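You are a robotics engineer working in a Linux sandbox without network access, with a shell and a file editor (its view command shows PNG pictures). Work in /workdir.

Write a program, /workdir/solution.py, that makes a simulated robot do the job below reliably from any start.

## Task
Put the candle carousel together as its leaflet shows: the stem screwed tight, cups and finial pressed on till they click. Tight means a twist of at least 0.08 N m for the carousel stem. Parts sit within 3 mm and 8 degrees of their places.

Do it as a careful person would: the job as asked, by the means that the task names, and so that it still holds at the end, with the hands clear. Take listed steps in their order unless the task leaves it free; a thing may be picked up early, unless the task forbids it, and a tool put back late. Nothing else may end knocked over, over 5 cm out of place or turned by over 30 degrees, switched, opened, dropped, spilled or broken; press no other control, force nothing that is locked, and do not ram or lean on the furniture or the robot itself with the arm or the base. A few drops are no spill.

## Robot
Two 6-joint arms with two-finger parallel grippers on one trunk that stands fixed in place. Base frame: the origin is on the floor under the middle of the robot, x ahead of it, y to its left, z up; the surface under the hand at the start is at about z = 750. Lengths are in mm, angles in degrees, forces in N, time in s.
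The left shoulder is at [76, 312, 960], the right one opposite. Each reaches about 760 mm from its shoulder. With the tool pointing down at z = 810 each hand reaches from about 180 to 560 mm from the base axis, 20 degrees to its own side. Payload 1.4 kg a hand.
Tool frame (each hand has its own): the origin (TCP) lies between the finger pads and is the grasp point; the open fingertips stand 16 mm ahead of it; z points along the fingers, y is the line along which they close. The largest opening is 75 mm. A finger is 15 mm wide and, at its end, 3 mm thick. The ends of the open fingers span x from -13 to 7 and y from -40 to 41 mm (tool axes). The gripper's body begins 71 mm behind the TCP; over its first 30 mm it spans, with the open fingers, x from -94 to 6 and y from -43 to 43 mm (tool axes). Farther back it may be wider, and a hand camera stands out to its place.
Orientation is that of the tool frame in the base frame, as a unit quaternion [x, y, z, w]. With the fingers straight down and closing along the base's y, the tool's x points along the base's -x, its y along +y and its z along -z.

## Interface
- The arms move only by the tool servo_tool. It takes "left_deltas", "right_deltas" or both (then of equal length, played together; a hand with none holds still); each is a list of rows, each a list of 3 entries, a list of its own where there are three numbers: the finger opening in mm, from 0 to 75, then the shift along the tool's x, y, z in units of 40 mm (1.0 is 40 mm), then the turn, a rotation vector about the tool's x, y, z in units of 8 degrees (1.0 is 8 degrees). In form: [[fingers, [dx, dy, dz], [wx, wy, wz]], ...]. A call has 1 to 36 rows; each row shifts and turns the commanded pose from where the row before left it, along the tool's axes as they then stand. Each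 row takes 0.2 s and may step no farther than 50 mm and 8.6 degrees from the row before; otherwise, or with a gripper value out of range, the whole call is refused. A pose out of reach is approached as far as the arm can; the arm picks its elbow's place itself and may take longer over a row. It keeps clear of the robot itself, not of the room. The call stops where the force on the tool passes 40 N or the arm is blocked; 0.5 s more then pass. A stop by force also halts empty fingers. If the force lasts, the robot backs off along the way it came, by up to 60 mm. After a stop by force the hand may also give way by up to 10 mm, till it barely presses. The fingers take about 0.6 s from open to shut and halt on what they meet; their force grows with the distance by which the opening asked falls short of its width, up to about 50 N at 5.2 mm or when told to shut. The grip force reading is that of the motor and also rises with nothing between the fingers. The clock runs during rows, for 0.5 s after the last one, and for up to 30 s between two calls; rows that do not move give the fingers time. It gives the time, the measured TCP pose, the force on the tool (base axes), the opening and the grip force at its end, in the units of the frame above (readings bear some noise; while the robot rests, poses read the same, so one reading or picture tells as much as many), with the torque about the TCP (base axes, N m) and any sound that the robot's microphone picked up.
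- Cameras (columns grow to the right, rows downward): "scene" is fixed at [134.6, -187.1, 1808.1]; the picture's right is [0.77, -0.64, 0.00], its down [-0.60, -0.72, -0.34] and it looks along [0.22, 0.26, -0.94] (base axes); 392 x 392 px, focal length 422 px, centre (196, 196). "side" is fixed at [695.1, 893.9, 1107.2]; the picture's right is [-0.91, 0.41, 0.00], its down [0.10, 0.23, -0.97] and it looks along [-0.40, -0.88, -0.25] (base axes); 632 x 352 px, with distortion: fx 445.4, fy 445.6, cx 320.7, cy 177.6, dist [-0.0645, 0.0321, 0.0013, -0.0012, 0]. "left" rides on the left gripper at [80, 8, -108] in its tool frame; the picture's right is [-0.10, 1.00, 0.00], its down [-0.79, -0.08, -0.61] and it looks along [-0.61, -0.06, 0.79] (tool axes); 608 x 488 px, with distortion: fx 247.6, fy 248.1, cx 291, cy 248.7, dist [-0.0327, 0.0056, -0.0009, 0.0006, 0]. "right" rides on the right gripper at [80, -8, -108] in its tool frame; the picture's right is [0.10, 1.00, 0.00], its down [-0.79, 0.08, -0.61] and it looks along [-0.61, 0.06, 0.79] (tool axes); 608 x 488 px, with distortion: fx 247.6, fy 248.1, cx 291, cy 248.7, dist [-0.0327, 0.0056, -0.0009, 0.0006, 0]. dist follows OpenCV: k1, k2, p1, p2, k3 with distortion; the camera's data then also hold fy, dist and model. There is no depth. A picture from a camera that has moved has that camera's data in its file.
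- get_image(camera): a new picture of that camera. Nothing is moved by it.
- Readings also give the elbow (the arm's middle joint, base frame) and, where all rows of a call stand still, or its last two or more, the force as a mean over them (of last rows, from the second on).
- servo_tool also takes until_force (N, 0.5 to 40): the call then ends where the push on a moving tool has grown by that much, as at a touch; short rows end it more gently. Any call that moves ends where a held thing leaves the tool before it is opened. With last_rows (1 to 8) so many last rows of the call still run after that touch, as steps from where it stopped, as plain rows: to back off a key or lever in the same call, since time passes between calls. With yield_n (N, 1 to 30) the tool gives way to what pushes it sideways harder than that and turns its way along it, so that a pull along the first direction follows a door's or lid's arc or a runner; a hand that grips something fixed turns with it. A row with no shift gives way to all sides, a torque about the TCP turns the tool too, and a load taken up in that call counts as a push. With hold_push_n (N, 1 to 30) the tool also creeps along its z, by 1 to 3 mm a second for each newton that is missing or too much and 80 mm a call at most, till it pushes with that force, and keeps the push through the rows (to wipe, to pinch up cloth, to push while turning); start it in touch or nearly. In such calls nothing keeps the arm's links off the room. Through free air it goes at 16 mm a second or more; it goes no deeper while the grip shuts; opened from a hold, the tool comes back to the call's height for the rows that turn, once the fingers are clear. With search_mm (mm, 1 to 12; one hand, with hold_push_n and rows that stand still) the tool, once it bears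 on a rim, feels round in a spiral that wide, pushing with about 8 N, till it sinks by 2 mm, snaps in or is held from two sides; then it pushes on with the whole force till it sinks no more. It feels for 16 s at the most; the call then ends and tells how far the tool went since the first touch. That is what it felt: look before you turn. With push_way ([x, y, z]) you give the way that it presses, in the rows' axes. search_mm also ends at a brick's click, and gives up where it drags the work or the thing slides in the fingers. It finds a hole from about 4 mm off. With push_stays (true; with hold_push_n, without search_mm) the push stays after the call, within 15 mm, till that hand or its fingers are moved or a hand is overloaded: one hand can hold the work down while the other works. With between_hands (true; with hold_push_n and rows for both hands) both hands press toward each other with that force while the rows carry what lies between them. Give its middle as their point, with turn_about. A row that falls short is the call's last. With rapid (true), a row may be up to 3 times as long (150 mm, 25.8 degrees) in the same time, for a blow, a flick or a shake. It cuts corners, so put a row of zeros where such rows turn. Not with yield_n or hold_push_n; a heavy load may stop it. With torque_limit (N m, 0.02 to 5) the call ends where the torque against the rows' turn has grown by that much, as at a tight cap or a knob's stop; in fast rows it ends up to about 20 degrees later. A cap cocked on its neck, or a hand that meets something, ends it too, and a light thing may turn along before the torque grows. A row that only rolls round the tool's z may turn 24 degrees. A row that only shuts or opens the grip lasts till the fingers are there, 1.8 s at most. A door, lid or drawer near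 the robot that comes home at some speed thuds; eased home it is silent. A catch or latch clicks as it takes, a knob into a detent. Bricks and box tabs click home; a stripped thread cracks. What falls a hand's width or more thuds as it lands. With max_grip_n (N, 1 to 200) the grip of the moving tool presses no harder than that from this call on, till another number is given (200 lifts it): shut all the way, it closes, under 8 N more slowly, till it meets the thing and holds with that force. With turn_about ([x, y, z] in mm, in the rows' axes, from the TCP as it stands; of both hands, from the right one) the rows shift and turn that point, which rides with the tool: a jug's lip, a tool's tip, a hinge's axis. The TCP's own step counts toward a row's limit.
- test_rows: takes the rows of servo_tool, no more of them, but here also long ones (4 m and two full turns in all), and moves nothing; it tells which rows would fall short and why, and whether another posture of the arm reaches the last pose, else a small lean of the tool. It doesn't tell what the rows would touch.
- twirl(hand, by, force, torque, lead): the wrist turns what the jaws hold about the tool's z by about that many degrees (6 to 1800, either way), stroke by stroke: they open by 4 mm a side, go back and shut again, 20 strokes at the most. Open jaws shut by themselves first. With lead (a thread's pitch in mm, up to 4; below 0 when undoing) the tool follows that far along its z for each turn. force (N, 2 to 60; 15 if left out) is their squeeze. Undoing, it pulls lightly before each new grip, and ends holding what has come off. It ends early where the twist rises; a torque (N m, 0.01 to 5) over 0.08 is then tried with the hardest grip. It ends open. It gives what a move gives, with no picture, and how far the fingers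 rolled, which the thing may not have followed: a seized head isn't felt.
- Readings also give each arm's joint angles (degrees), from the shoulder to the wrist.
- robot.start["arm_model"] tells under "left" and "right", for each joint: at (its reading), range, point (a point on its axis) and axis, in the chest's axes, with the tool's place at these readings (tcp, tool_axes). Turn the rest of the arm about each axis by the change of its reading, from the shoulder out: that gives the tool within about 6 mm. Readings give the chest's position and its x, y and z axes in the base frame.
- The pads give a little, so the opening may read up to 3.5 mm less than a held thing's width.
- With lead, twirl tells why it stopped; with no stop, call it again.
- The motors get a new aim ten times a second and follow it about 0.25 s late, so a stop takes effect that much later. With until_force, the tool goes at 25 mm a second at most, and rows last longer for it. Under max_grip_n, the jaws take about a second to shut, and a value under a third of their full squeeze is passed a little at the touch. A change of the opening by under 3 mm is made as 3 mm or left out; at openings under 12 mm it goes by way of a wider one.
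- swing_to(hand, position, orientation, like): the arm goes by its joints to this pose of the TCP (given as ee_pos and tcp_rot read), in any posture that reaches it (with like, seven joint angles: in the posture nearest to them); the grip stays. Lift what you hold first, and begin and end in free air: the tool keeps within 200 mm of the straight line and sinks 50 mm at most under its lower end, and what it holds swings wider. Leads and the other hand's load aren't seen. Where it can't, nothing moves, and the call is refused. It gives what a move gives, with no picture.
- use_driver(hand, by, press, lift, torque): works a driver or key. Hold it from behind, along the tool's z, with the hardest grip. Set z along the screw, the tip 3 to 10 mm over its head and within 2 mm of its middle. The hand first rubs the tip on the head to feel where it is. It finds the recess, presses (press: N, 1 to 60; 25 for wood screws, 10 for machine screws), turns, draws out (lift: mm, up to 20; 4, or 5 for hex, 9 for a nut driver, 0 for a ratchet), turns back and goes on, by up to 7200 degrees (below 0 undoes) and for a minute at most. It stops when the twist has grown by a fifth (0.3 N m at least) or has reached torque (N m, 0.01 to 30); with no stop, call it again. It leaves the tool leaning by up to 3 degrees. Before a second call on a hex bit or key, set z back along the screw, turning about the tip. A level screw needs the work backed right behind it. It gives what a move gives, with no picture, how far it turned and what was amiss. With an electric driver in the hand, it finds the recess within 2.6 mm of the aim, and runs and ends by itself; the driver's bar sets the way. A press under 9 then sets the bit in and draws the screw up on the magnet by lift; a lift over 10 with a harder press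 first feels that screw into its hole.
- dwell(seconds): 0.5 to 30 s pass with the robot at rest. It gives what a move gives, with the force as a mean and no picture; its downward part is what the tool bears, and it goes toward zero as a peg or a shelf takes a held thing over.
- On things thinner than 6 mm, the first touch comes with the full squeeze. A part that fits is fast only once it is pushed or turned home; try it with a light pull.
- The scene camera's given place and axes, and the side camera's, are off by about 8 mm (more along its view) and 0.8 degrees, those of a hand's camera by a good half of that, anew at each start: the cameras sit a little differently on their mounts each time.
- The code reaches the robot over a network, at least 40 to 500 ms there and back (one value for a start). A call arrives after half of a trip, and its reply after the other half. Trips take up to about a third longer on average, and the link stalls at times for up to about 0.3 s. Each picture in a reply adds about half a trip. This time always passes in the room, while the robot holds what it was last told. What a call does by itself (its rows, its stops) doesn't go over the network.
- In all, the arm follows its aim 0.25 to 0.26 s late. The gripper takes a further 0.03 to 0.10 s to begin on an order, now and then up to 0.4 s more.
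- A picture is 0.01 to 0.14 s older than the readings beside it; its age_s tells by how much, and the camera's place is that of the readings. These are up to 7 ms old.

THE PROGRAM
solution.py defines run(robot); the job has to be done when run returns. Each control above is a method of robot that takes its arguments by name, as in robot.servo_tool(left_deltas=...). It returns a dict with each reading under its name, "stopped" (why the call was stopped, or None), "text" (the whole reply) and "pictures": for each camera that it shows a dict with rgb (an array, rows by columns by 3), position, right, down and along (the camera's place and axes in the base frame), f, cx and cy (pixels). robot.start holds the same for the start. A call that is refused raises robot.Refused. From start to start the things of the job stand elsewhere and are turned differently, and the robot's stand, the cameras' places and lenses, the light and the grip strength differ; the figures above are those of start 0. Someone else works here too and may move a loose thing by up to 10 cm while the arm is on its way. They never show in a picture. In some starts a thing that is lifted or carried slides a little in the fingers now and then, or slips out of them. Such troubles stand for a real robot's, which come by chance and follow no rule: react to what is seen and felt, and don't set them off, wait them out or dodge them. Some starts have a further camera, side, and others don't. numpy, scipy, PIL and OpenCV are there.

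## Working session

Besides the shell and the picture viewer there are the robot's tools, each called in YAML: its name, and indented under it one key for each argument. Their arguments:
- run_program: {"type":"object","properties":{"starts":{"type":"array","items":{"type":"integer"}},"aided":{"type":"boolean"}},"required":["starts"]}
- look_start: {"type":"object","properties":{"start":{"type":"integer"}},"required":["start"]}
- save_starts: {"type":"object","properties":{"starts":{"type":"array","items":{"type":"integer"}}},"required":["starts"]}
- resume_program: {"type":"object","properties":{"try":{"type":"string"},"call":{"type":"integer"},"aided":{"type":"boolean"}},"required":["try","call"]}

Start 0 reads:
t: 0.0
left_ee_pos: [253.0, 478.3, 967.3]
left_tcp_rot: [-0.006, 1.0, 0.005, -0.002]
left_wrist_force: [-0.4, 0.3, 0.0]
left_ft_torque: [0.01, -0.01, -0.01]
left_width: 74.9
left_gripper_force: 0.1
left_joint angles: [-36.7, 5.3, 0.0, 102.0, 72.5, 90.6, -36.0]
left_elbow: [96.0, 327.1, 1223.2]
right_ee_pos: [270.4, -447.6, 967.5]
right_tcp_rot: [0.006, 1.0, -0.003, -0.008]
right_wrist_force: [0.3, 0.7, 0.5]
right_ft_torque: [0.01, 0.04, -0.01]
right_width: 74.9
right_gripper_force: 0.1
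right_joint angles: [-29.8, 5.4, 0.0, 101.9, 73.2, 90.8, -29.1]
right_elbow: [98.9, -321.9, 1223.0]
chest position: [-0.1, -0.1, 960.1]
chest axes: [[1.0, 0.0, 0.0], [0.0, 1.0, 0.0], [0.0, 0.0, 1.0]]
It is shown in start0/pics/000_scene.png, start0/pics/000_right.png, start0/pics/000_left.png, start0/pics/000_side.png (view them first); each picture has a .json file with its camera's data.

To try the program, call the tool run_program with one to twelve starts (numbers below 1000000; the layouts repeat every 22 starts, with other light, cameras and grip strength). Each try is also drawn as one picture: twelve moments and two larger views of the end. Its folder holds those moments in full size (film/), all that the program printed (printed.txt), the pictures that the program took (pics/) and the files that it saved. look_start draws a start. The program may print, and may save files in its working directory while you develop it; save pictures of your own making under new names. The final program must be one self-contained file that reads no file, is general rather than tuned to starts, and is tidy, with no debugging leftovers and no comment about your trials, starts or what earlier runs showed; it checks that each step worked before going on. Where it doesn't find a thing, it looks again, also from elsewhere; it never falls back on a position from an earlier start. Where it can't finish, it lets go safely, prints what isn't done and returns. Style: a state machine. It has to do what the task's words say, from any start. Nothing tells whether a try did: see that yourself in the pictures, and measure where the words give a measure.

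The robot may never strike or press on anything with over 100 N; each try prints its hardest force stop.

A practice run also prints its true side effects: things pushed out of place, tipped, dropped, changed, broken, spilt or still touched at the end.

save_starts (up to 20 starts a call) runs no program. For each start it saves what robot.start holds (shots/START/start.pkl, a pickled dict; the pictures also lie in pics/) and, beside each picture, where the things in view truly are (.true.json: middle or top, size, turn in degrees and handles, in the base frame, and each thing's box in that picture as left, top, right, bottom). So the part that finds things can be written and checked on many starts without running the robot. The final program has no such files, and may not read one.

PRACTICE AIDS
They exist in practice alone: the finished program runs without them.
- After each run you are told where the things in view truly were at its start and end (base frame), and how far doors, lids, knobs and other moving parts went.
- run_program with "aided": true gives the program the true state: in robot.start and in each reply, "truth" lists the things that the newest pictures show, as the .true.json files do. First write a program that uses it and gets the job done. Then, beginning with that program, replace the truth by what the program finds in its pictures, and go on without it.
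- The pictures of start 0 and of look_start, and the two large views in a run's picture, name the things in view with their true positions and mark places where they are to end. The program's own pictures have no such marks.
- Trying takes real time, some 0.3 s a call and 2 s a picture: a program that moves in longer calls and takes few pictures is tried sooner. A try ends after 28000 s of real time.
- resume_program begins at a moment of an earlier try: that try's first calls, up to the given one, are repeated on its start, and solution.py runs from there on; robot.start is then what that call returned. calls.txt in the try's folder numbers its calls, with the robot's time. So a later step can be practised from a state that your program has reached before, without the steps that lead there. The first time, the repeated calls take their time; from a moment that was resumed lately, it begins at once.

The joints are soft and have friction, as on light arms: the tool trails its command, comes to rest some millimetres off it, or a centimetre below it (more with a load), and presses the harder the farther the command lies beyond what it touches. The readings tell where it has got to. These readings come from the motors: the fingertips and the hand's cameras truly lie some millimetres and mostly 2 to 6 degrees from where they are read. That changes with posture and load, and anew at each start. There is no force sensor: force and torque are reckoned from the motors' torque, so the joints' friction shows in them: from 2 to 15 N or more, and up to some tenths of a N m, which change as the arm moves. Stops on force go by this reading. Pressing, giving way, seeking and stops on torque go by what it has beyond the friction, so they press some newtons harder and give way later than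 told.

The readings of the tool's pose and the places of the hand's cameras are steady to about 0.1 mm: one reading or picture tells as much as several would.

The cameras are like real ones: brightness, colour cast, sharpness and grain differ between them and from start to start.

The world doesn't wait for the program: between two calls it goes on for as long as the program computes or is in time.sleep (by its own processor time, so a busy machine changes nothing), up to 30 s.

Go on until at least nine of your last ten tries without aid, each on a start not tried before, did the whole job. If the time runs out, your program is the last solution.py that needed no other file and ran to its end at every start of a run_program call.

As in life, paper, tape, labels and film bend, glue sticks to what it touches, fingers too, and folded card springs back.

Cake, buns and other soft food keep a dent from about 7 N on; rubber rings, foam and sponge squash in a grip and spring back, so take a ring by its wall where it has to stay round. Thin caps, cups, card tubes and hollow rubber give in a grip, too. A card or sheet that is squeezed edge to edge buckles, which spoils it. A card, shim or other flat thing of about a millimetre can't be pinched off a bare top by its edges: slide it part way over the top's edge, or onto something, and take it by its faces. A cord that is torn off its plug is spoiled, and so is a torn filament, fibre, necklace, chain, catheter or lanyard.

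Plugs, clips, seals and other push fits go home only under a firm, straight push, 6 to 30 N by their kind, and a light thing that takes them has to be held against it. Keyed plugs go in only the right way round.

```bash
cd /workdir; ls -laR . | head -60; for f in start0/pics/*.json; do echo $f; cat $f; echo; done; nproc; free -g; python3 -c "import cv2, scipy, numpy; print(cv2.__version__, scipy.__version__, numpy.__version__)"; python3 --version
```

```text
.:
total 16
drwxr-xr-x  4 agent agent 4096 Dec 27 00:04 .
drwxr-xr-x 22 root  root  4096 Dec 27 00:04 ..
drwxr-xr-x  2 agent agent 4096 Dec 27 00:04 pics
drwxr-xr-x  3 agent agent 4096 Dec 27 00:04 start0

./pics:
total 8
drwxr-xr-x 2 agent agent 4096 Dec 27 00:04 .
drwxr-xr-x 4 agent agent 4096 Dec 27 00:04 ..

./start0:
total 12
drwxr-xr-x 3 agent agent 4096 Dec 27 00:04 .
drwxr-xr-x 4 agent agent 4096 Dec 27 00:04 ..
drwxr-xr-x 2 agent agent 4096 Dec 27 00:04 pics

./start0/pics:
total 1412
drwxr-xr-x 2 agent agent   4096 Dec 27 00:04 .
drwxr-xr-x 3 agent agent   4096 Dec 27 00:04 ..
-rw-r--r-- 1 agent agent    275 Jan  1  1970 000_left.json
-rw-r--r-- 1 agent agent 356207 Jan  1  1970 000_left.png
-rw-r--r-- 1 agent agent    276 Jan  1  1970 000_right.json
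-rw-r--r-- 1 agent agent 433064 Jan  1  1970 000_right.png
-rw-r--r-- 1 agent agent    197 Jan  1  1970 000_scene.json
-rw-r--r-- 1 agent agent 285357 Jan  1  1970 000_scene.png
-rw-r--r-- 1 agent agent    275 Jan  1  1970 000_side.json
-rw-r--r-- 1 agent agent 342575 Jan  1  1970 000_side.png
start0/pics/000_left.json
{"position": [173.1, 483.9, 1076.1], "right": [0.0854, 0.9963, 0.0109], "down": [0.7906, -0.0744, 0.6078], "along": [0.6063, -0.0433, -0.794], "f": 247.6, "cx": 291.0, "cy": 248.7, "fy": 248.1, "dist": [-0.0327, 0.0056, -0.0009, 0.0006, 0], "model": "radial", "age_s": 0.034}
start0/pics/000_right.json
{"position": [192.6, -453.2, 1075.9], "right": [-0.0854, 0.9964, -0.005], "down": [0.7973, 0.0713, 0.5993], "along": [0.5976, 0.0472, -0.8005], "f": 247.6, "cx": 291.0, "cy": 248.7, "fy": 248.1, "dist": [-0.0327, 0.0056, -0.0009, 0.0006, 0], "model": "radial", "age_s": 0.038}
start0/pics/000_scene.json
{"position": [134.6, -187.1, 1808.1], "right": [0.7678, -0.6407, 0.0], "down": [-0.6022, -0.7216, -0.3416], "along": [0.2189, 0.2623, -0.9398], "f": 421.9, "cx": 196.0, "cy": 196.0, "age_s": 0.072}
start0/pics/000_side.json
{"position": [695.1, 893.9, 1107.2], "right": [-0.9108, 0.4129, 0.0], "down": [0.1029, 0.2268, -0.9685], "along": [-0.3999, -0.8821, -0.2491], "f": 445.4, "cx": 320.7, "cy": 177.6, "fy": 445.6, "dist": [-0.0645, 0.0321, 0.0013, -0.0012, 0], "model": "radial", "age_s": 0.083}
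2
               total        used        free      shared  buff/cache   available
Mem:               3           0           3           0           0           3
Swap:              0           0           0
4.12.0 1.16.1 2.3.5
Python 3.13.15
```

View /workdir/start0/pics/000_scene.png

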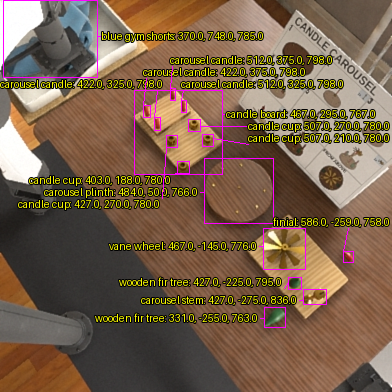

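View /workdir/start0/pics/000_right.png

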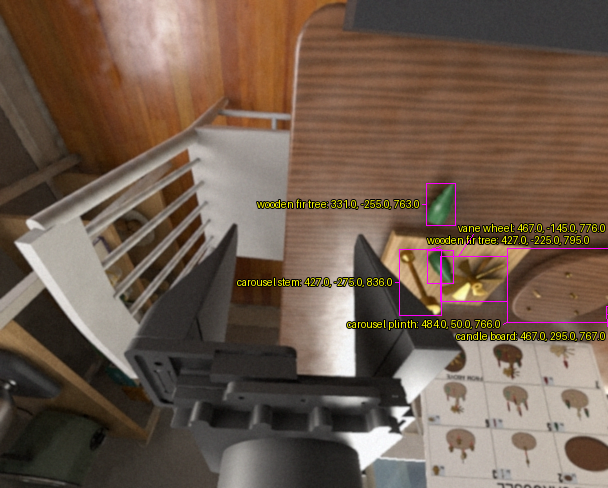

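View /workdir/start0/pics/000_left.png

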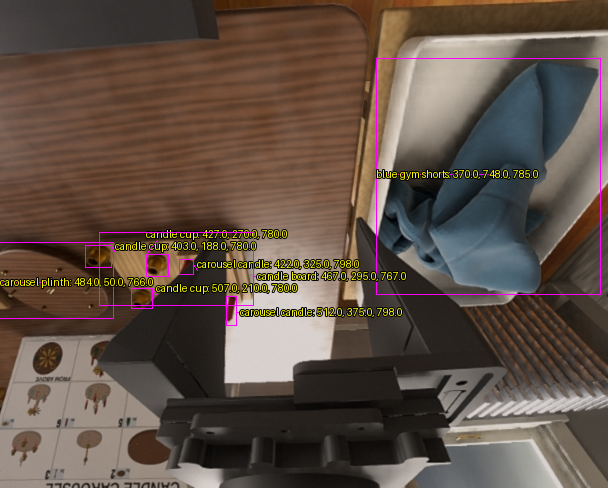

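View /workdir/start0/pics/000_side.png

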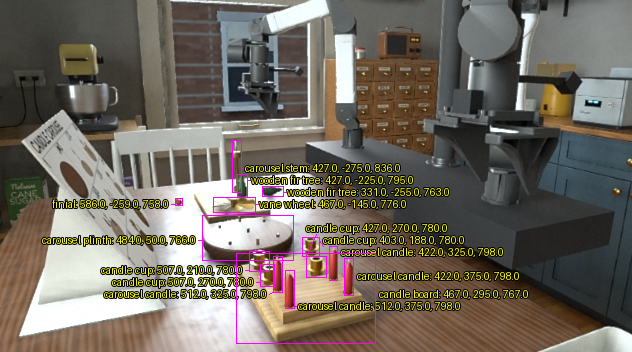

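save_starts:
  starts: [0,1,2,3,4,5,6,7,8,9,10,11,12,13,14,15,16,17,18,19]

```text
shots/0: start.pkl, pics/000_scene.true.json, pics/000_right.true.json, pics/000_left.true.json, pics/000_side.true.json
shots/1: start.pkl, pics/000_scene.true.json, pics/000_right.true.json, pics/000_left.true.json, pics/000_side.true.json
shots/2: start.pkl, pics/000_scene.true.json, pics/000_right.true.json, pics/000_left.true.json, pics/000_side.true.json
shots/3: start.pkl, pics/000_scene.true.json, pics/000_right.true.json, pics/000_left.true.json, pics/000_side.true.json
shots/4: start.pkl, pics/000_scene.true.json, pics/000_right.true.json, pics/000_left.true.json, pics/000_side.true.json
shots/5: start.pkl, pics/000_scene.true.json, pics/000_right.true.json, pics/000_left.true.json, pics/000_side.true.json
shots/6: start.pkl, pics/000_scene.true.json, pics/000_right.true.json, pics/000_left.true.json, pics/000_side.true.json
shots/7: start.pkl, pics/000_scene.true.json, pics/000_right.true.json, pics/000_left.true.json, pics/000_side.true.json
shots/8: start.pkl, pics/000_scene.true.json, pics/000_right.true.json, pics/000_left.true.json, pics/000_side.true.json
shots/9: start.pkl, pics/000_scene.true.json, pics/000_right.true.json, pics/000_left.true.json, pics/000_side.true.json
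shots/10: start.pkl, pics/000_scene.true.json, pics/000_right.true.json, pics/000_left.true.json, pics/000_side.true.json
shots/11: start.pkl, pics/000_scene.true.json, pics/000_right.true.json, pics/000_left.true.json, pics/000_side.true.json
shots/12: start.pkl, pics/000_scene.true.json, pics/000_right.true.json, pics/000_left.true.json, pics/000_side.true.json
shots/13: start.pkl, pics/000_scene.true.json, pics/000_right.true.json, pics/000_left.true.json, pics/000_side.true.json
shots/14: start.pkl, pics/000_scene.true.json, pics/000_right.true.json, pics/000_left.true.json, pics/000_side.true.json
shots/15: start.pkl, pics/000_scene.true.json, pics/000_right.true.json, pics/000_left.true.json, pics/000_side.true.json
shots/16: start.pkl, pics/000_scene.true.json, pics/000_right.true.json, pics/000_left.true.json, pics/000_side.true.json
shots/17: start.pkl, pics/000_scene.true.json, pics/000_right.true.json, pics/000_left.true.json, pics/000_side.true.json
shots/18: start.pkl, pics/000_scene.true.json, pics/000_right.true.json, pics/000_left.true.json, pics/000_side.true.json
shots/19: start.pkl, pics/000_scene.true.json, pics/000_right.true.json, pics/000_left.true.json, pics/000_side.true.json
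```

look_start:
  start: 1

```text
t: 0.0
left_ee_pos: [252.2, 478.8, 985.6]
left_tcp_rot: [-0.005, 1.0, 0.003, -0.003]
left_wrist_force: [0.2, 0.3, 0.5]
left_ft_torque: [-0.01, 0.04, 0.04]
left_width: 74.9
left_gripper_force: 0.0
left_joint angles: [-37.0, 5.4, 0.0, 97.7, 77.0, 90.4, -36.3]
left_elbow: [95.9, 327.0, 1222.9]
right_ee_pos: [306.7, -126.6, 970.5]
right_tcp_rot: [-0.008, 1.0, 0.007, -0.002]
right_wrist_force: [-0.3, -0.7, 0.5]
right_ft_torque: [-0.03, 0.02, 0.02]
right_width: 74.9
right_gripper_force: 0.1
right_joint angles: [30.5, 14.4, 0.0, 90.5, 74.9, 89.2, 29.6]
right_elbow: [134.0, -256.0, 1216.1]
chest position: [0.0, -0.1, 959.7]
chest axes: [[1.0, 0.0, 0.0], [0.0, 1.0, 0.0], [0.0, 0.0, 1.0]]
pictures: runs/002_start1/pics/000_scene.png, runs/002_start1/pics/000_right.png, runs/002_start1/pics/000_left.png, runs/002_start1/pics/000_side.png
```

```bash
cd /workdir; python3 - <<'E'
import pickle, json
s=pickle.load(open('shots/0/start.pkl','rb'))
for k,v in s.items():
    if k=='pictures':
        for c,p in v.items(): print(c,{a:(b.shape if a=='rgb' else b) for a,b in p.items()})
    else: print(k,':',v)
for t in json.load(open('shots/0/pics/000_scene.true.json')) if isinstance(json.load(open('shots/0/pics/000_scene.true.json')),list) else json.load(open('shots/0/pics/000_scene.true.json')).items(): print(t)
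E
ls shots/0/pics runs/*
```

```text
stopped : None
text : t: 0.0
left_ee_pos: [253.0, 478.3, 967.3]
left_tcp_rot: [-0.006, 1.0, 0.005, -0.002]
left_wrist_force: [-0.4, 0.3, 0.0]
left_ft_torque: [0.01, -0.01, -0.01]
left_width: 74.9
left_gripper_force: 0.1
left_joint angles: [-36.7, 5.3, 0.0, 102.0, 72.5, 90.6, -36.0]
left_elbow: [96.0, 327.1, 1223.2]
right_ee_pos: [270.4, -447.6, 967.5]
right_tcp_rot: [0.006, 1.0, -0.003, -0.008]
right_wrist_force: [0.3, 0.7, 0.5]
right_ft_torque: [0.01, 0.04, -0.01]
right_width: 74.9
right_gripper_force: 0.1
right_joint angles: [-29.8, 5.4, 0.0, 101.9, 73.2, 90.8, -29.1]
right_elbow: [98.9, -321.9, 1223.0]
chest position: [-0.1, -0.1, 960.1]
chest axes: [[1.0, 0.0, 0.0], [0.0, 1.0, 0.0], [0.0, 0.0, 1.0]]
t : 0.0
left_ee_pos : [253.0, 478.3, 967.3]
left_tcp_rot : [-0.006, 1.0, 0.005, -0.002]
left_wrist_force : [-0.4, 0.3, 0.0]
left_ft_torque : [0.01, -0.01, -0.01]
left_width : 74.9
left_gripper_force : 0.1
left_joint angles : [-36.7, 5.3, 0.0, 102.0, 72.5, 90.6, -36.0]
left_elbow : [96.0, 327.1, 1223.2]
right_ee_pos : [270.4, -447.6, 967.5]
right_tcp_rot : [0.006, 1.0, -0.003, -0.008]
right_wrist_force : [0.3, 0.7, 0.5]
right_ft_torque : [0.01, 0.04, -0.01]
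right_width : 74.9
right_gripper_force : 0.1
right_joint angles : [-29.8, 5.4, 0.0, 101.9, 73.2, 90.8, -29.1]
right_elbow : [98.9, -321.9, 1223.0]
chest position : [-0.1, -0.1, 960.1]
chest axes : [[1.0, 0.0, 0.0], [0.0, 1.0, 0.0], [0.0, 0.0, 1.0]]
scene {'position': array([ 134.6, -187.1, 1808.1]), 'right': array([ 0.7678, -0.6407,  0.    ]), 'down': array([-0.6022, -0.7216, -0.3416]), 'along': array([ 0.2189,  0.2623, -0.9398]), 'f': 421.9, 'cx': 196.0, 'cy': 196.0, 'age_s': 0.072, 'rgb': (392, 392, 3)}
right {'position': array([ 192.6, -453.2, 1075.9]), 'right': array([-0.0854,  0.9964, -0.005 ]), 'down': array([0.7973, 0.0713, 0.5993]), 'along': array([ 0.5976,  0.0472, -0.8005]), 'f': 247.6, 'cx': 291.0, 'cy': 248.7, 'fy': 248.1, 'dist': array([-0.0327,  0.0056, -0.0009,  0.0006,  0.    ]), 'model': 'radial', 'age_s': 0.038, 'rgb': (488, 608, 3)}
left {'position': array([ 173.1,  483.9, 1076.1]), 'right': array([0.0854, 0.9963, 0.0109]), 'down': array([ 0.7906, -0.0744,  0.6078]), 'along': array([ 0.6063, -0.0433, -0.794 ]), 'f': 247.6, 'cx': 291.0, 'cy': 248.7, 'fy': 248.1, 'dist': array([-0.0327,  0.0056, -0.0009,  0.0006,  0.    ]), 'model': 'radial', 'age_s': 0.034, 'rgb': (488, 608, 3)}
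side {'position': array([ 695.1,  893.9, 1107.2]), 'right': array([-0.9108,  0.4129,  0.    ]), 'down': array([ 0.1029,  0.2268, -0.9685]), 'along': array([-0.3999, -0.8821, -0.2491]), 'f': 445.4, 'cx': 320.7, 'cy': 177.6, 'fy': 445.6, 'dist': array([-0.0645,  0.0321,  0.0013, -0.0012,  0.    ]), 'model': 'radial', 'age_s': 0.083, 'rgb': (352, 632, 3)}
arm_model : {'left': {'at': [-36.68, 5.31, 0.0, 101.99, 72.53, 90.65, -36.0], 'range': [[-148.0, 173.0], [-88.0, 118.0], [0.0, 0.0], [2.0, 175.0], [-88.0, 88.0], [2.0, 178.0], [-118.0, 118.0]], 'point': [[60.0, 300.0, -40.9], [76.1, 311.9, 0.0], [76.1, 311.9, 0.0], [95.6, 326.5, 262.9], [297.5, 476.9, 247.3], [329.4, 500.7, 173.4], [297.6, 477.5, 138.0]], 'axis': [[0.0, 0.0, -1.0], [-0.5974, 0.8019, 0.0], [0.0, 0.0, 0.0], [-0.5974, 0.8019, 0.0], [-0.5974, 0.8019, 0.0], [0.8019, 0.5974, 0.003], [0.0043, -0.0109, 0.9999]], 'slides': [False, False, False, False, False, False, False], 'tcp': [253.0, 478.4, 7.2], 'tool_axes': [[-0.9999, -0.012, 0.0042], [-0.0119, 0.9999, 0.0109], [-0.0043, 0.0109, -0.9999]]}, 'right': {'at': [-29.77, 5.44, 0.0, 101.95, 73.18, 90.78, -29.06], 'range': [[-148.0, 173.0], [-88.0, 118.0], [0.0, 0.0], [2.0, 175.0], [-88.0, 88.0], [2.0, 178.0], [-118.0, 118.0]], 'point': [[60.0, -300.0, -40.9], [77.4, -309.9, 0.0], [77.4, -309.9, 0.0], [99.1, -322.3, 262.8], [317.6, -447.3, 246.9], [351.2, -466.6, 172.5], [316.4, -447.2, 137.6]], 'axis': [[0.0, 0.0, 1.0], [0.4966, 0.868, 0.0], [0.0, 0.0, 0.0], [0.4966, 0.868, 0.0], [0.4966, 0.868, 0.0], [-0.8679, 0.4966, 0.0099], [-0.0154, -0.0069, -0.9999]], 'slides': [False, False, False, False, False, False, False], 'tcp': [270.4, -447.6, 7.3], 'tool_axes': [[-0.9998, 0.0125, 0.0153], [0.0124, 0.9999, -0.0071], [-0.0154, -0.0069, -0.9999]]}}
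('time_s', 0.0)
('things', [{'name': 'carousel plinth', 'centre': [484.0, 50.0, 766.0], 'size': [184.0, 184.0, 33.0], 'yaw': -90.0, 'tilt': 0, 'foot_top_z': [750.0, 783.0], 'box': [204, 158, 273, 223]}, {'name': 'carousel candle', 'centre': [422.0, 325.0, 798.0], 'size': [13.0, 13.0, 65.0], 'yaw': 90.0, 'tilt': 0, 'foot_top_z': [766.0, 831.0], 'box': [154, 117, 160, 130]}, {'name': 'carousel candle', 'centre': [512.0, 325.0, 798.0], 'size': [13.0, 13.0, 65.0], 'yaw': 90.0, 'tilt': 0, 'foot_top_z': [766.0, 831.0], 'box': [181, 100, 186, 112]}, {'name': 'carousel candle', 'centre': [422.0, 375.0, 798.0], 'size': [13.0, 13.0, 65.0], 'yaw': 90.0, 'tilt': 0, 'foot_top_z': [766.0, 831.0], 'box': [143, 105, 150, 117]}, {'name': 'carousel candle', 'centre': [512.0, 375.0, 798.0], 'size': [13.0, 13.0, 65.0], 'yaw': 90.0, 'tilt': 0, 'foot_top_z': [766.0, 831.0], 'box': [170, 88, 175, 100]}, {'name': 'wooden fir tree', 'centre': [331.0, -255.0, 763.0], 'size': [26.0, 26.0, 58.0], 'yaw': -90.0, 'tilt': 90, 'foot_top_z': [748.0, 778.0], 'box': [264, 307, 285, 327]}, {'name': 'wooden fir tree', 'centre': [427.0, -225.0, 795.0], 'size': [26.0, 26.0, 58.0], 'yaw': -90.0, 'tilt': 0, 'foot_top_z': [766.0, 824.0], 'box': [288, 277, 301, 289]}, {'name': 'vane wheel', 'centre': [467.0, -145.0, 776.0], 'size': [108.0, 108.0, 21.0], 'yaw': -90.0, 'tilt': 0, 'foot_top_z': [766.0, 787.0], 'box': [263, 228, 305, 269]}, {'name': 'candle cup', 'centre': [403.0, 188.0, 780.0], 'size': [32.0, 32.0, 28.0], 'yaw': 44.0, 'tilt': 0, 'foot_top_z': [766.0, 794.0], 'box': [177, 161, 189, 173]}, {'name': 'candle cup', 'centre': [507.0, 210.0, 780.0], 'size': [32.0, 32.0, 28.0], 'yaw': 90.0, 'tilt': 0, 'foot_top_z': [766.0, 794.0], 'box': [202, 134, 213, 146]}, {'name': 'candle cup', 'centre': [427.0, 270.0,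 780.0], 'size': [32.0, 32.0, 28.0], 'yaw': 90.0, 'tilt': 0, 'foot_top_z': [766.0, 794.0], 'box': [166, 135, 177, 147]}, {'name': 'candle cup', 'centre': [507.0, 270.0, 780.0], 'size': [32.0, 32.0, 28.0], 'yaw': 90.0, 'tilt': 0, 'foot_top_z': [766.0, 794.0], 'box': [188, 119, 200, 131]}, {'name': 'carousel stem', 'centre': [427.0, -275.0, 836.0], 'size': [24.0, 24.0, 141.0], 'yaw': -90.0, 'tilt': 0, 'foot_top_z': [766.0, 907.0], 'box': [303, 289, 326, 304]}, {'name': 'finial', 'centre': [586.0, -259.0, 758.0], 'size': [16.0, 16.0, 30.0], 'yaw': 179.0, 'tilt': 90, 'foot_top_z': [747.0, 769.0], 'box': [343, 251, 353, 262]}, {'name': 'blue gym shorts', 'centre': [370.0, 748.0, 785.0], 'corners': [[518.0, 867.0, 764.0], [200.0, 807.0, 768.0], [190.0, 728.0, 781.0], [417.0, 622.0, 761.0]], 'top_z': 856.0, 'own_corners': [[401.0, 791.0, 755.0], [303.0, 771.0, 755.0], [304.0, 809.0, 774.0], [380.0, 858.0, 756.0]], 'lies_open': 0.21, 'neck': [284.0, 746.0, 807.0], 'box': [3, 0, 97, 77]}, {'name': 'candle board', 'centre': [467.0, 295.0, 767.0], 'size': [150.0, 220.0, 34.0], 'yaw': 0.0, 'tilt': 0, 'foot_top_z': [750.0, 784.0], 'box': [134, 90, 222, 174]}])
runs/002_start1:
pics

shots/0/pics:
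000_left.json
000_left.png
000_left.true.json
000_right.json
000_right.png
000_right.true.json
000_scene.json
000_scene.png
000_scene.true.json
000_side.json
000_side.png
000_side.true.json
```

View /workdir/runs/002_start1/pics/000_scene.png

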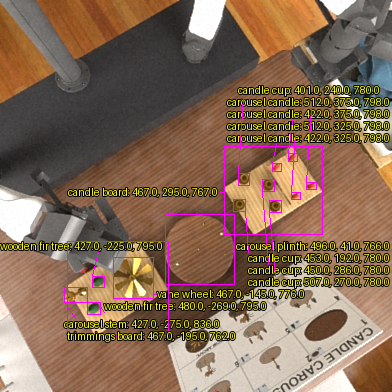

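View /workdir/runs/002_start1/pics/000_right.png

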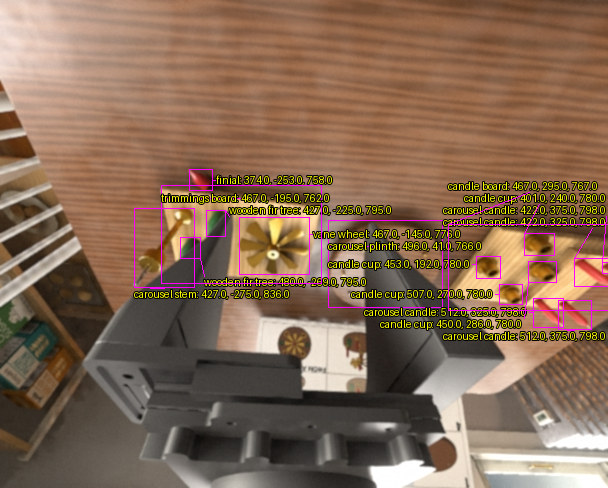

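```bash
cd /workdir; cat > tab.py <<'E'
import pickle, json, glob,sys
for i in map(int,sys.argv[1:]):
    s=pickle.load(open(f'shots/{i}/start.pkl','rb'))
    seen={}
    for f in glob.glob(f'shots/{i}/pics/*.true.json'):
        for t in json.load(open(f))['things']:
            seen[(t['name'],tuple(t['centre']))]=t
    print('==',i,list(s['pictures']),s['left_ee_pos'],s['right_ee_pos'], 'scene',s['pictures']['scene']['position'],s['pictures']['scene']['rgb'].shape,s['pictures']['scene']['f'], s['pictures']['left']['rgb'].shape,s['pictures']['left']['f'])
    for k in sorted(seen):
        t=seen[k]
        if t['name']=='carousel candle' and t.get('tilt')==0: print('   cand',t['centre'],end=''); continue
        print('\n  ',t['name'],t['centre'],t.get('size'),t.get('yaw'),t.get('tilt'),{a:b for a,b in t.items() if a not in('name','centre','size','yaw','tilt','box','foot_top_z','corners','own_corners')},end='')
    print()
E
python3 tab.py 0 1 2 3 4 5 6 7 8 9
```

```text
== 0 ['scene', 'right', 'left', 'side'] [253.0, 478.3, 967.3] [270.4, -447.6, 967.5] scene [ 134.6 -187.1 1808.1] (392, 392, 3) 421.9 (488, 608, 3) 247.6

   blue gym shorts [370.0, 748.0, 785.0] None None None {'top_z': 856.0, 'lies_open': 0.21, 'neck': [284.0, 746.0, 807.0]}
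   candle board [467.0, 295.0, 767.0] [150.0, 220.0, 34.0] 0.0 0 {}
   candle cup [403.0, 188.0, 780.0] [32.0, 32.0, 28.0] 44.0 0 {}
   candle cup [427.0, 270.0, 780.0] [32.0, 32.0, 28.0] 90.0 0 {}
   candle cup [507.0, 210.0, 780.0] [32.0, 32.0, 28.0] 90.0 0 {}
   candle cup [507.0, 270.0, 780.0] [32.0, 32.0, 28.0] 90.0 0 {}   cand [422.0, 325.0, 798.0]   cand [422.0, 375.0, 798.0]   cand [512.0, 325.0, 798.0]   cand [512.0, 375.0, 798.0]
   carousel plinth [484.0, 50.0, 766.0] [184.0, 184.0, 33.0] -90.0 0 {}
   carousel stem [427.0, -275.0, 836.0] [24.0, 24.0, 141.0] -90.0 0 {}
   finial [586.0, -259.0, 758.0] [16.0, 16.0, 30.0] 179.0 90 {}
   vane wheel [467.0, -145.0, 776.0] [108.0, 108.0, 21.0] -90.0 0 {}
   wooden fir tree [331.0, -255.0, 763.0] [26.0, 26.0, 58.0] -90.0 90 {}
   wooden fir tree [427.0, -225.0, 795.0] [26.0, 26.0, 58.0] -90.0 0 {}
== 1 ['scene', 'right', 'left', 'side'] [252.2, 478.8, 985.6] [306.7, -126.6, 970.5] scene [ 469.4   39.2 1784.7] (392, 392, 3) 377.0 (488, 608, 3) 247.6

   candle board [467.0, 295.0, 767.0] [150.0, 220.0, 34.0] 0.0 0 {}
   candle cup [401.0, 240.0, 780.0] [32.0, 32.0, 28.0] -173.0 0 {}
   candle cup [450.0, 286.0, 780.0] [32.0, 32.0, 28.0] 174.0 0 {}
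   candle cup [453.0, 192.0, 780.0] [32.0, 32.0, 28.0] 163.0 0 {}
   candle cup [507.0, 270.0, 780.0] [32.0, 32.0, 28.0] 90.0 0 {}   cand [422.0, 325.0, 798.0]   cand [422.0, 375.0, 798.0]   cand [512.0, 325.0, 798.0]   cand [512.0, 375.0, 798.0]
   carousel plinth [496.0, 41.0, 766.0] [184.0, 184.0, 33.0] -88.0 0 {}
   carousel stem [427.0, -275.0, 836.0] [24.0, 24.0, 141.0] -90.0 0 {}
   finial [374.0, -253.0, 758.0] [16.0, 16.0, 30.0] 138.0 90 {}
   trimmings board [467.0, -195.0, 762.0] [150.0, 220.0, 24.0] -180.0 0 {}
   vane wheel [467.0, -145.0, 776.0] [108.0, 108.0, 21.0] -90.0 0 {}
   wooden fir tree [427.0, -225.0, 795.0] [26.0, 26.0, 58.0] -90.0 0 {}
   wooden fir tree [480.0, -269.0, 795.0] [26.0, 26.0, 58.0] 127.0 0 {}
== 2 ['scene', 'right', 'left', 'side'] [253.2, 476.6, 1015.6] [265.6, -70.6, 969.7] scene [ 212.4  -17.7 1761.4] (392, 392, 3) 365.5 (488, 608, 3) 247.6

   candle board [467.0, 295.0, 767.0] [150.0, 220.0, 34.0] 0.0 0 {}
   candle cup [427.0, 270.0, 780.0] [32.0, 32.0, 28.0] 90.0 0 {}
   candle cup [429.0, 161.0, 765.0] [32.0, 32.0, 28.0] 57.0 56 {}
   candle cup [492.0, 191.0, 780.0] [32.0, 32.0, 28.0] 171.0 0 {}
   candle cup [507.0, 270.0, 780.0] [32.0, 32.0, 28.0] 90.0 0 {}   cand [422.0, 325.0, 798.0]   cand [422.0, 375.0, 798.0]   cand [512.0, 325.0, 798.0]   cand [512.0, 375.0, 798.0]
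   carousel plinth [484.0, 50.0, 766.0] [184.0, 184.0, 33.0] -90.0 0 {}
   carousel stem [427.0, -275.0, 836.0] [24.0, 24.0, 141.0] -90.0 0 {}
   finial [371.0, -253.0, 758.0] [16.0, 16.0, 30.0] 169.0 90 {}
   trimmings board [467.0, -195.0, 762.0] [150.0, 220.0, 24.0] -180.0 0 {}
   vane wheel [467.0, -145.0, 776.0] [108.0, 108.0, 21.0] -90.0 0 {}
   wooden fir tree [427.0, -225.0, 795.0] [26.0, 26.0, 58.0] -90.0 0 {}
   wooden fir tree [507.0, -275.0, 795.0] [26.0, 26.0, 58.0] -90.0 0 {}
== 3 ['scene', 'right', 'left', 'side'] [287.7, 170.8, 1002.4] [284.8, -421.7, 968.5] scene [ 713.1  123.1 1814.8] (392, 392, 3) 328.1 (488, 608, 3) 247.6

   candle board [467.0, 345.0, 767.0] [150.0, 220.0, 34.0] 0.0 0 {}
   candle cup [394.0, 264.0, 780.0] [32.0, 32.0, 28.0] 86.0 0 {}
   candle cup [427.0, 320.0, 780.0] [32.0, 32.0, 28.0] 90.0 0 {}
   candle cup [481.0, 314.0, 780.0] [32.0, 32.0, 28.0] -121.0 0 {}
   candle cup [507.0, 260.0, 780.0] [32.0, 32.0, 28.0] 90.0 0 {}   cand [422.0, 375.0, 798.0]   cand [422.0, 425.0, 798.0]   cand [512.0, 375.0, 798.0]   cand [512.0, 425.0, 798.0]
   carousel plinth [515.0, 104.0, 766.0] [184.0, 184.0, 33.0] -95.0 0 {}
   carousel stem [427.0, -225.0, 836.0] [24.0, 24.0, 141.0] -90.0 0 {}
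   finial [507.0, -175.0, 781.0] [16.0, 16.0, 30.0] -90.0 0 {}
   trimmings board [467.0, -145.0, 762.0] [150.0, 220.0, 24.0] -180.0 0 {}
   vane wheel [467.0, -95.0, 776.0] [108.0, 108.0, 21.0] -90.0 0 {}
   wooden fir tree [427.0, -175.0, 795.0] [26.0, 26.0, 58.0] -90.0 0 {}
   wooden fir tree [507.0, -225.0, 795.0] [26.0, 26.0, 58.0] -90.0 0 {}
== 4 ['scene', 'right', 'left', 'side'] [284.8, 177.7, 1004.3] [285.6, -427.5, 967.6] scene [ 224.8  281.2 1808.4] (392, 392, 3) 394.4 (488, 608, 3) 247.6

   candle board [467.0, 345.0, 767.0] [150.0, 220.0, 34.0] 0.0 0 {}
   candle cup [372.0, 312.0, 765.0] [32.0, 32.0, 28.0] 77.0 56 {}
   candle cup [396.0, 220.0, 766.0] [32.0, 32.0, 28.0] -177.0 67 {}
   candle cup [507.0, 260.0, 780.0] [32.0, 32.0, 28.0] 90.0 0 {}
   candle cup [509.0, 307.0, 780.0] [32.0, 32.0, 28.0] -97.0 0 {}   cand [422.0, 375.0, 798.0]   cand [422.0, 425.0, 798.0]   cand [512.0, 375.0, 798.0]   cand [512.0, 425.0, 798.0]
   carousel plinth [491.0, 97.0, 766.0] [184.0, 184.0, 33.0] -90.0 0 {}
   carousel stem [427.0, -225.0, 836.0] [24.0, 24.0, 141.0] -90.0 0 {}
   finial [621.0, -211.0, 758.0] [16.0, 16.0, 30.0] 0.0 90 {}
   trimmings board [467.0, -145.0, 762.0] [150.0, 220.0, 24.0] -180.0 0 {}
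   vane wheel [467.0, -95.0, 776.0] [108.0, 108.0, 21.0] -90.0 0 {}
   wooden fir tree [427.0, -175.0, 795.0] [26.0, 26.0, 58.0] -90.0 0 {}
   wooden fir tree [469.0, -216.0, 795.0] [26.0, 26.0, 58.0] -97.0 0 {}
== 5 ['scene', 'right', 'left', 'side'] [333.1, 215.8, 969.8] [265.1, -56.2, 971.3] scene [ 681.1  164.7 1749.4] (392, 392, 3) 382.4 (488, 608, 3) 247.6

   candle board [472.0, 344.0, 767.0] [150.0, 220.0, 34.0] -2.0 0 {}
   candle cup [400.0, 309.0, 780.0] [32.0, 32.0, 28.0] -176.0 0 {}
   candle cup [404.0, 242.0, 780.0] [32.0, 32.0, 28.0] 67.0 0 {}
   candle cup [476.0, 218.0, 766.0] [32.0, 32.0, 28.0] 9.0 68 {}
   candle cup [486.0, 328.0, 780.0] [32.0, 32.0, 28.0] 130.0 0 {}   cand [428.0, 375.0, 798.0]   cand [429.0, 425.0, 798.0]   cand [518.0, 372.0, 798.0]   cand [519.0, 422.0, 798.0]
   carousel plinth [484.0, 100.0, 766.0] [184.0, 184.0, 33.0] -90.0 0 {}
   carousel stem [427.0, -225.0, 836.0] [24.0, 24.0, 141.0] -90.0 0 {}
   finial [465.0, -187.0, 774.0] [16.0, 16.0, 30.0] 35.0 90 {}
   trimmings board [467.0, -145.0, 762.0] [150.0, 220.0, 24.0] -180.0 0 {}
   vane wheel [467.0, -77.0, 776.0] [108.0, 108.0, 21.0] -14.0 0 {}
   wooden fir tree [427.0, -175.0, 795.0] [26.0, 26.0, 58.0] -90.0 0 {}
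   wooden fir tree [522.0, -169.0, 795.0] [26.0, 26.0, 58.0] -98.0 0 {}
== 6 ['scene', 'right', 'left', 'side'] [253.4, 477.5, 969.1] [273.3, -449.7, 967.8] scene [ 251.8   80.3 1849.2] (392, 392, 3) 332.0 (488, 608, 3) 247.6

   blue gym shorts [420.0, 748.0, 785.0] None None None {'top_z': 856.0, 'lies_open': 0.21, 'neck': [334.0, 746.0, 807.0]}
   candle board [517.0, 295.0, 767.0] [150.0, 220.0, 34.0] 0.0 0 {}
   candle cup [448.0, 219.0, 780.0] [32.0, 32.0, 28.0] 9.0 0 {}
   candle cup [453.0, 280.0, 780.0] [32.0, 32.0, 28.0] 41.0 0 {}
   candle cup [506.0, 212.0, 780.0] [32.0, 32.0, 28.0] 135.0 0 {}
   candle cup [557.0, 270.0, 780.0] [32.0, 32.0, 28.0] 90.0 0 {}   cand [472.0, 325.0, 798.0]   cand [472.0, 375.0, 798.0]   cand [562.0, 325.0, 798.0]   cand [562.0, 375.0, 798.0]
   carousel plinth [483.0, 44.0, 766.0] [184.0, 184.0, 33.0] -91.0 0 {}
   carousel stem [477.0, -275.0, 836.0] [24.0, 24.0, 141.0] -90.0 0 {}
   finial [615.0, -245.0, 758.0] [16.0, 16.0, 30.0] -41.0 90 {}
   vane wheel [517.0, -145.0, 776.0] [108.0, 108.0, 21.0] -90.0 0 {}
   wooden fir tree [477.0, -225.0, 795.0] [26.0, 26.0, 58.0] -90.0 0 {}
   wooden fir tree [557.0, -275.0, 795.0] [26.0, 26.0, 58.0] -90.0 0 {}
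== 7 ['scene', 'right', 'left', 'side'] [233.3, 493.2, 967.3] [285.4, -426.5, 967.7] scene [ 206.7  -20.9 1846.1] (392, 392, 3) 326.6 (488, 608, 3) 247.6

   blue gym shorts [370.0, 798.0, 785.0] None None None {'top_z': 856.0, 'lies_open': 0.21, 'neck': [284.0, 796.0, 807.0]}
   candle board [470.0, 351.0, 767.0] [150.0, 220.0, 34.0] 2.0 0 {}
   candle cup [416.0, 223.0, 766.0] [32.0, 32.0, 28.0] -2.0 62 {}
   candle cup [456.0, 330.0, 780.0] [32.0, 32.0, 28.0] 90.0 0 {}
   candle cup [488.0, 214.0, 764.0] [32.0, 32.0, 28.0] 126.0 112 {}
   candle cup [511.0, 327.0, 780.0] [32.0, 32.0, 28.0] 92.0 0 {}   cand [423.0, 429.0, 798.0]   cand [425.0, 379.0, 798.0]   cand [513.0, 432.0, 798.0]   cand [515.0, 382.0, 798.0]
   carousel plinth [500.0, 94.0, 766.0] [184.0, 184.0, 33.0] -89.0 0 {}
   carousel stem [427.0, -225.0, 836.0] [24.0, 24.0, 141.0] -90.0 0 {}
   finial [471.0, -188.0, 774.0] [16.0, 16.0, 30.0] 56.0 90 {}
   vane wheel [467.0, -95.0, 776.0] [108.0, 108.0, 21.0] -90.0 0 {}
   wooden fir tree [427.0, -175.0, 795.0] [26.0, 26.0, 58.0] -90.0 0 {}
   wooden fir tree [583.0, -145.0, 763.0] [26.0, 26.0, 58.0] -103.0 90 {}
== 8 ['scene', 'right', 'left', 'side'] [283.6, 429.9, 968.0] [235.8, -489.5, 1000.5] scene [  74.8 -141.4 1803.5] (392, 392, 3) 369.4 (488, 608, 3) 247.6

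   blue gym shorts [370.0, 648.0, 785.0] None None None {'top_z': 856.0, 'lies_open': 0.21, 'neck': [284.0, 646.0, 807.0]}
   candle cup [418.0, 90.0, 780.0] [32.0, 32.0, 28.0] 73.0 0 {}
   candle cup [427.0, 170.0, 780.0] [32.0, 32.0, 28.0] 90.0 0 {}
   candle cup [480.0, 103.0, 780.0] [32.0, 32.0, 28.0] -156.0 0 {}
   candle cup [507.0, 170.0, 780.0] [32.0, 32.0, 28.0] 90.0 0 {}   cand [422.0, 225.0, 798.0]   cand [422.0, 275.0, 798.0]   cand [512.0, 225.0, 798.0]   cand [512.0, 275.0, 798.0]
   carousel plinth [522.0, -52.0, 766.0] [184.0, 184.0, 33.0] -83.0 0 {}
   carousel stem [427.0, -375.0, 836.0] [24.0, 24.0, 141.0] -90.0 0 {}
   finial [542.0, -249.0, 774.0] [16.0, 16.0, 30.0] -144.0 90 {}
   shallow washing basket [360.0, 640.0, 772.0] [385.0, 280.0, 45.0] 0.0 0 {}
   vane wheel [431.0, -235.0, 776.0] [108.0, 108.0, 21.0] 178.0 0 {}
   wooden fir tree [427.0, -325.0, 795.0] [26.0, 26.0, 58.0] -90.0 0 {}
   wooden fir tree [536.0, -341.0, 795.0] [26.0, 26.0, 58.0] -175.0 0 {}
== 9 ['scene', 'right', 'left', 'side'] [342.6, 200.3, 969.6] [315.8, -105.1, 969.9] scene [ 666.4  214.7 1726.3] (392, 392, 3) 339.2 (488, 608, 3) 247.6

   candle board [467.0, 295.0, 767.0] [150.0, 220.0, 34.0] 0.0 0 {}
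   candle cup [394.0, 207.0, 780.0] [32.0, 32.0, 28.0] -84.0 0 {}
   candle cup [396.0, 258.0, 780.0] [32.0, 32.0, 28.0] 179.0 0 {}
   candle cup [447.0, 208.0, 780.0] [32.0, 32.0, 28.0] 122.0 0 {}
   candle cup [457.0, 285.0, 780.0] [32.0, 32.0, 28.0] 157.0 0 {}   cand [422.0, 325.0, 798.0]   cand [422.0, 375.0, 798.0]   cand [512.0, 325.0, 798.0]   cand [512.0, 375.0, 798.0]
   carousel plinth [484.0, 50.0, 766.0] [184.0, 184.0, 33.0] -90.0 0 {}
   carousel stem [427.0, -275.0, 836.0] [24.0, 24.0, 141.0] -90.0 0 {}
   finial [565.0, -132.0, 758.0] [16.0, 16.0, 30.0] 26.0 90 {}
   trimmings board [467.0, -195.0, 762.0] [150.0, 220.0, 24.0] -180.0 0 {}
   vane wheel [467.0, -145.0, 776.0] [108.0, 108.0, 21.0] -90.0 0 {}
   wooden fir tree [427.0, -225.0, 795.0] [26.0, 26.0, 58.0] -90.0 0 {}
   wooden fir tree [477.0, -272.0, 795.0] [26.0, 26.0, 58.0] -7.0 0 {}
```

save_starts:
  starts: [20,21,22,23,24,25,26,27,28,29,30,31,32,33,34,35,36,37,38,39]

```text
shots/20: start.pkl, pics/000_scene.true.json, pics/000_right.true.json, pics/000_left.true.json, pics/000_side.true.json
shots/21: start.pkl, pics/000_scene.true.json, pics/000_right.true.json, pics/000_left.true.json, pics/000_side.true.json
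shots/22: start.pkl, pics/000_scene.true.json, pics/000_right.true.json, pics/000_left.true.json, pics/000_side.true.json
shots/23: start.pkl, pics/000_scene.true.json, pics/000_right.true.json, pics/000_left.true.json, pics/000_side.true.json
shots/24: start.pkl, pics/000_scene.true.json, pics/000_right.true.json, pics/000_left.true.json, pics/000_side.true.json
shots/25: start.pkl, pics/000_scene.true.json, pics/000_right.true.json, pics/000_left.true.json, pics/000_side.true.json
shots/26: start.pkl, pics/000_scene.true.json, pics/000_right.true.json, pics/000_left.true.json, pics/000_side.true.json
shots/27: start.pkl, pics/000_scene.true.json, pics/000_right.true.json, pics/000_left.true.json, pics/000_side.true.json
shots/28: start.pkl, pics/000_scene.true.json, pics/000_right.true.json, pics/000_left.true.json, pics/000_side.true.json
shots/29: start.pkl, pics/000_scene.true.json, pics/000_right.true.json, pics/000_left.true.json, pics/000_side.true.json
shots/30: start.pkl, pics/000_scene.true.json, pics/000_right.true.json, pics/000_left.true.json, pics/000_side.true.json
shots/31: start.pkl, pics/000_scene.true.json, pics/000_right.true.json, pics/000_left.true.json, pics/000_side.true.json
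shots/32: start.pkl, pics/000_scene.true.json, pics/000_right.true.json, pics/000_left.true.json, pics/000_side.true.json
shots/33: start.pkl, pics/000_scene.true.json, pics/000_right.true.json, pics/000_left.true.json, pics/000_side.true.json
shots/34: start.pkl, pics/000_scene.true.json, pics/000_right.true.json, pics/000_left.true.json, pics/000_side.true.json
shots/35: start.pkl, pics/000_scene.true.json, pics/000_right.true.json, pics/000_left.true.json, pics/000_side.true.json
shots/36: start.pkl, pics/000_scene.true.json, pics/000_right.true.json, pics/000_left.true.json, pics/000_side.true.json
shots/37: start.pkl, pics/000_scene.true.json, pics/000_right.true.json, pics/000_left.true.json, pics/000_side.true.json
shots/38: start.pkl, pics/000_scene.true.json, pics/000_right.true.json, pics/000_left.true.json, pics/000_side.true.json
shots/39: start.pkl, pics/000_scene.true.json, pics/000_right.true.json, pics/000_left.true.json, pics/000_side.true.json
```

```bash
cd /workdir; cat > tab.py <<'E'
import pickle, json, glob,sys
for i in map(int,sys.argv[1:]):
    s=pickle.load(open(f'shots/{i}/start.pkl','rb'))
    seen={}
    for f in glob.glob(f'shots/{i}/pics/*.true.json'):
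        for t in json.load(open(f))['things']:
            seen[(t['name'],tuple(t['centre']))]=t
    p=s['pictures']['scene']
    print('==',i,len(s['pictures']),'L',[int(v) for v in s['left_ee_pos']],'R',[int(v) for v in s['right_ee_pos']], 'scene',p['position'].astype(int),p['rgb'].shape[:2],int(p['f']), s['pictures']['left']['f'],end=' ')
    last=None
    for k in sorted(seen):
        t=seen[k]
        n={'carousel candle':'cand','carousel plinth':'PL','carousel stem':'stem','candle cup':'cup','wooden fir tree':'tree','vane wheel':'vane','candle board':'CB','trimmings board':'TB','finial':'fin'}.get(t['name'])
        if n is None: continue
        if n!=last: print('|',n,end=' ')
        elif n=='cand' and not t['tilt']: continue
        last=n
        print(','.join(str(int(v)) for v in t['centre'])+(f"/y{t['yaw']:.0f}" if n in('PL','CB','TB') or t['tilt'] else '')+(f"/T{t['tilt']}" if t['tilt'] else ''),end=' ')
    print()
E
python3 tab.py $(seq 10 25)
```

```text
== 10 4 L [249, 479, 966] R [274, -445, 1001] scene [ 273  -17 1861] (392, 392) 328 247.6 | cup 445,244,780 505,278,780 528,216,780 557,270,780 | cand 472,325,798 | PL 463,49,766/y95 | stem 477,-275,836 | fin 557,-225,781 | vane 517,-145,776 | tree 381,-205,763/y-85/T90 384,-106,763/y100/T90 
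== 11 4 L [232, 496, 967] R [285, -422, 967] scene [ 132  266 1799] (392, 392) 368 247.6 | CB 467,345,767/y0 | cup 377,330,766/y-94/T71 393,256,780 501,332,780 507,260,780 | cand 422,375,798 | PL 468,94,766/y87 | stem 427,-225,836 | fin 507,-175,781 | vane 467,-95,776 | tree 427,-175,795 507,-225,795 
== 12 4 L [286, 432, 976] R [288, -166, 1027] scene [ 287 -243 1764] (392, 392) 360 247.6 | cup 451,182,780 504,61,765/y173/T56 557,170,780 563,117,780 | cand 472,225,798 | PL 553,-59,766/y-90 | stem 477,-375,836 | fin 603,-337,758/y-148/T90 | vane 542,-243,776 | tree 383,-210,763/y-86/T90 396,-314,763/y-81/T90 
== 13 4 L [340, 199, 969] R [271, -449, 987] scene [ 674 -109 1817] (392, 392) 375 247.6 | CB 467,295,767/y0 | cup 428,237,780 444,170,766/y9/T71 507,210,780 507,270,780 | cand 422,325,798 | PL 484,50,766/y-90 | stem 427,-275,836 | fin 581,-235,758/y21/T90 | TB 467,-195,762/y-180 | vane 476,-114,776 | tree 427,-225,795 482,-233,795 
== 14 4 L [253, 475, 966] R [270, -447, 967] scene [  84  279 2155] (392, 392) 514 247.6 | cup 456,203,780 477,270,780 557,210,780 557,270,780 | cand 472,325,798 | PL 552,53,766/y-177 | stem 477,-275,836 | fin 586,-190,774/y116/T90 | vane 497,-119,776 | tree 477,-225,795 557,-275,795 
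== 15 4 L [282, 430, 967] R [236, -490, 968] scene [ 217 -214 1837] (392, 392) 367 247.6 | cup 477,170,780 493,105,780 557,110,780 557,170,780 | cand 472,225,798 | PL 490,-50,766/y-90 | stem 477,-375,836 | fin 614,-288,758/y35/T90 | vane 517,-245,776 | tree 477,-325,795 654,-298,763/y95/T90 
== 16 4 L [252, 476, 965] R [272, -449, 1008] scene [ 180  219 1807] (392, 392) 408 247.6 | CB 467,295,767/y0 | cup 427,210,780 427,270,780 473,206,780 507,270,780 | cand 422,325,798 | PL 518,49,766/y-80 | stem 427,-275,836 | fin 379,-238,758/y-171/T90 | vane 467,-145,776 | tree 427,-225,795 507,-275,795 
== 17 4 L [279, 433, 969] R [318, -233, 970] scene [ 288 -283 1752] (392, 392) 376 247.6 | cup 416,155,764/y-155/T112 491,172,780 556,180,780 557,110,780 | cand 472,225,798 | PL 554,-48,766/y-85 | stem 477,-375,836 | fin 516,-339,774/y-94/T90 | TB 517,-295,762/y-180 | vane 517,-245,776 | tree 477,-325,795 568,-370,795 
== 18 4 L [235, 492, 1012] R [284, -427, 965] scene [ 261 -279 1817] (392, 392) 466 247.6 | CB 517,351,767/y1 | cup 428,265,766/y-110/T61 500,267,780 555,243,780 558,327,780 | cand 470,430,798 | PL 471,95,766/y179 | stem 477,-225,836 | fin 605,-258,758/y-162/T90 | TB 517,-145,762/y-180 | vane 493,-71,776 | tree 513,-159,795 642,-49,763/y91/T90 
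== 19 4 L [337, 206, 969] R [287, -417, 965] scene [ 504  188 1860] (392, 392) 335 247.6 | CB 514,366,767/y4 | cup 453,341,780 474,260,780 505,329,780 555,344,780 | cand 464,443,798 | PL 490,116,766/y-167 | stem 477,-225,836 | fin 583,-191,774/y39/T90 | TB 517,-145,762/y-180 | vane 517,-95,776 | tree 477,-175,795 530,-216,795 
== 20 4 L [267, 450, 966] R [257, -474, 998] scene [   5 -266 2130] (392, 392) 538 247.6 | cup 477,160,780 507,222,780 540,120,766/y-178/T71 557,220,780 | cand 472,275,798 | PL 534,0,766/y-90 | stem 477,-325,836 | fin 576,-272,774/y106/T90 | vane 472,-177,776 | tree 477,-275,795 557,-325,795 
== 21 4 L [281, 433, 968] R [331, -214, 970] scene [ 580   55 1791] (392, 392) 381 247.6 | cup 377,113,766/y130/T66 427,170,780 473,109,780 507,170,780 | cand 422,225,798 | PL 516,-51,766/y-85 | stem 427,-375,836 | fin 507,-325,781 | TB 467,-295,762/y-180 | vane 473,-223,776 | tree 352,-277,763/y-89/T90 487,-374,795 
== 22 4 L [252, 478, 967] R [309, -124, 969] scene [ 474 -121 1782] (392, 392) 373 247.6 | cup 403,188,780 427,270,780 507,210,780 507,270,780 | cand 422,325,798 | PL 484,50,766/y-90 | stem 427,-275,836 | fin 586,-259,758/y179/T90 | TB 467,-195,762/y-180 | vane 467,-145,776 | tree 331,-255,763/y-90/T90 427,-225,795 
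== 23 4 L [307, 124, 998] R [305, -129, 970] scene [ 716   54 1728] (392, 392) 380 247.6 | CB 467,295,767/y0 | cup 401,240,780 450,286,780 453,192,780 507,270,780 | cand 422,325,798 | PL 496,41,766/y-88 | stem 427,-275,836 | fin 374,-253,758/y138/T90 | TB 467,-195,762/y-180 | vane 467,-145,776 | tree 427,-225,795 480,-269,795 
== 24 4 L [251, 472, 968] R [273, -450, 1014] scene [ 123  230 1784] (392, 392) 362 247.6 | CB 467,295,767/y0 | cup 427,270,780 429,161,765/y57/T56 492,191,780 507,270,780 | cand 422,325,798 | PL 484,50,766/y-90 | stem 427,-275,836 | fin 371,-253,758/y169/T90 | vane 467,-145,776 | tree 427,-225,795 507,-275,795 
== 25 4 L [231, 494, 988] R [285, -422, 967] scene [ 225  -65 1845] (392, 392) 349 247.6 | CB 467,345,767/y0 | cup 394,264,780 427,320,780 481,314,780 507,260,780 | cand 422,375,798 | PL 515,104,766/y-95 | stem 427,-225,836 | fin 507,-175,781 | TB 467,-145,762/y-180 | vane 467,-95,776 | tree 427,-175,795 507,-225,795 
```

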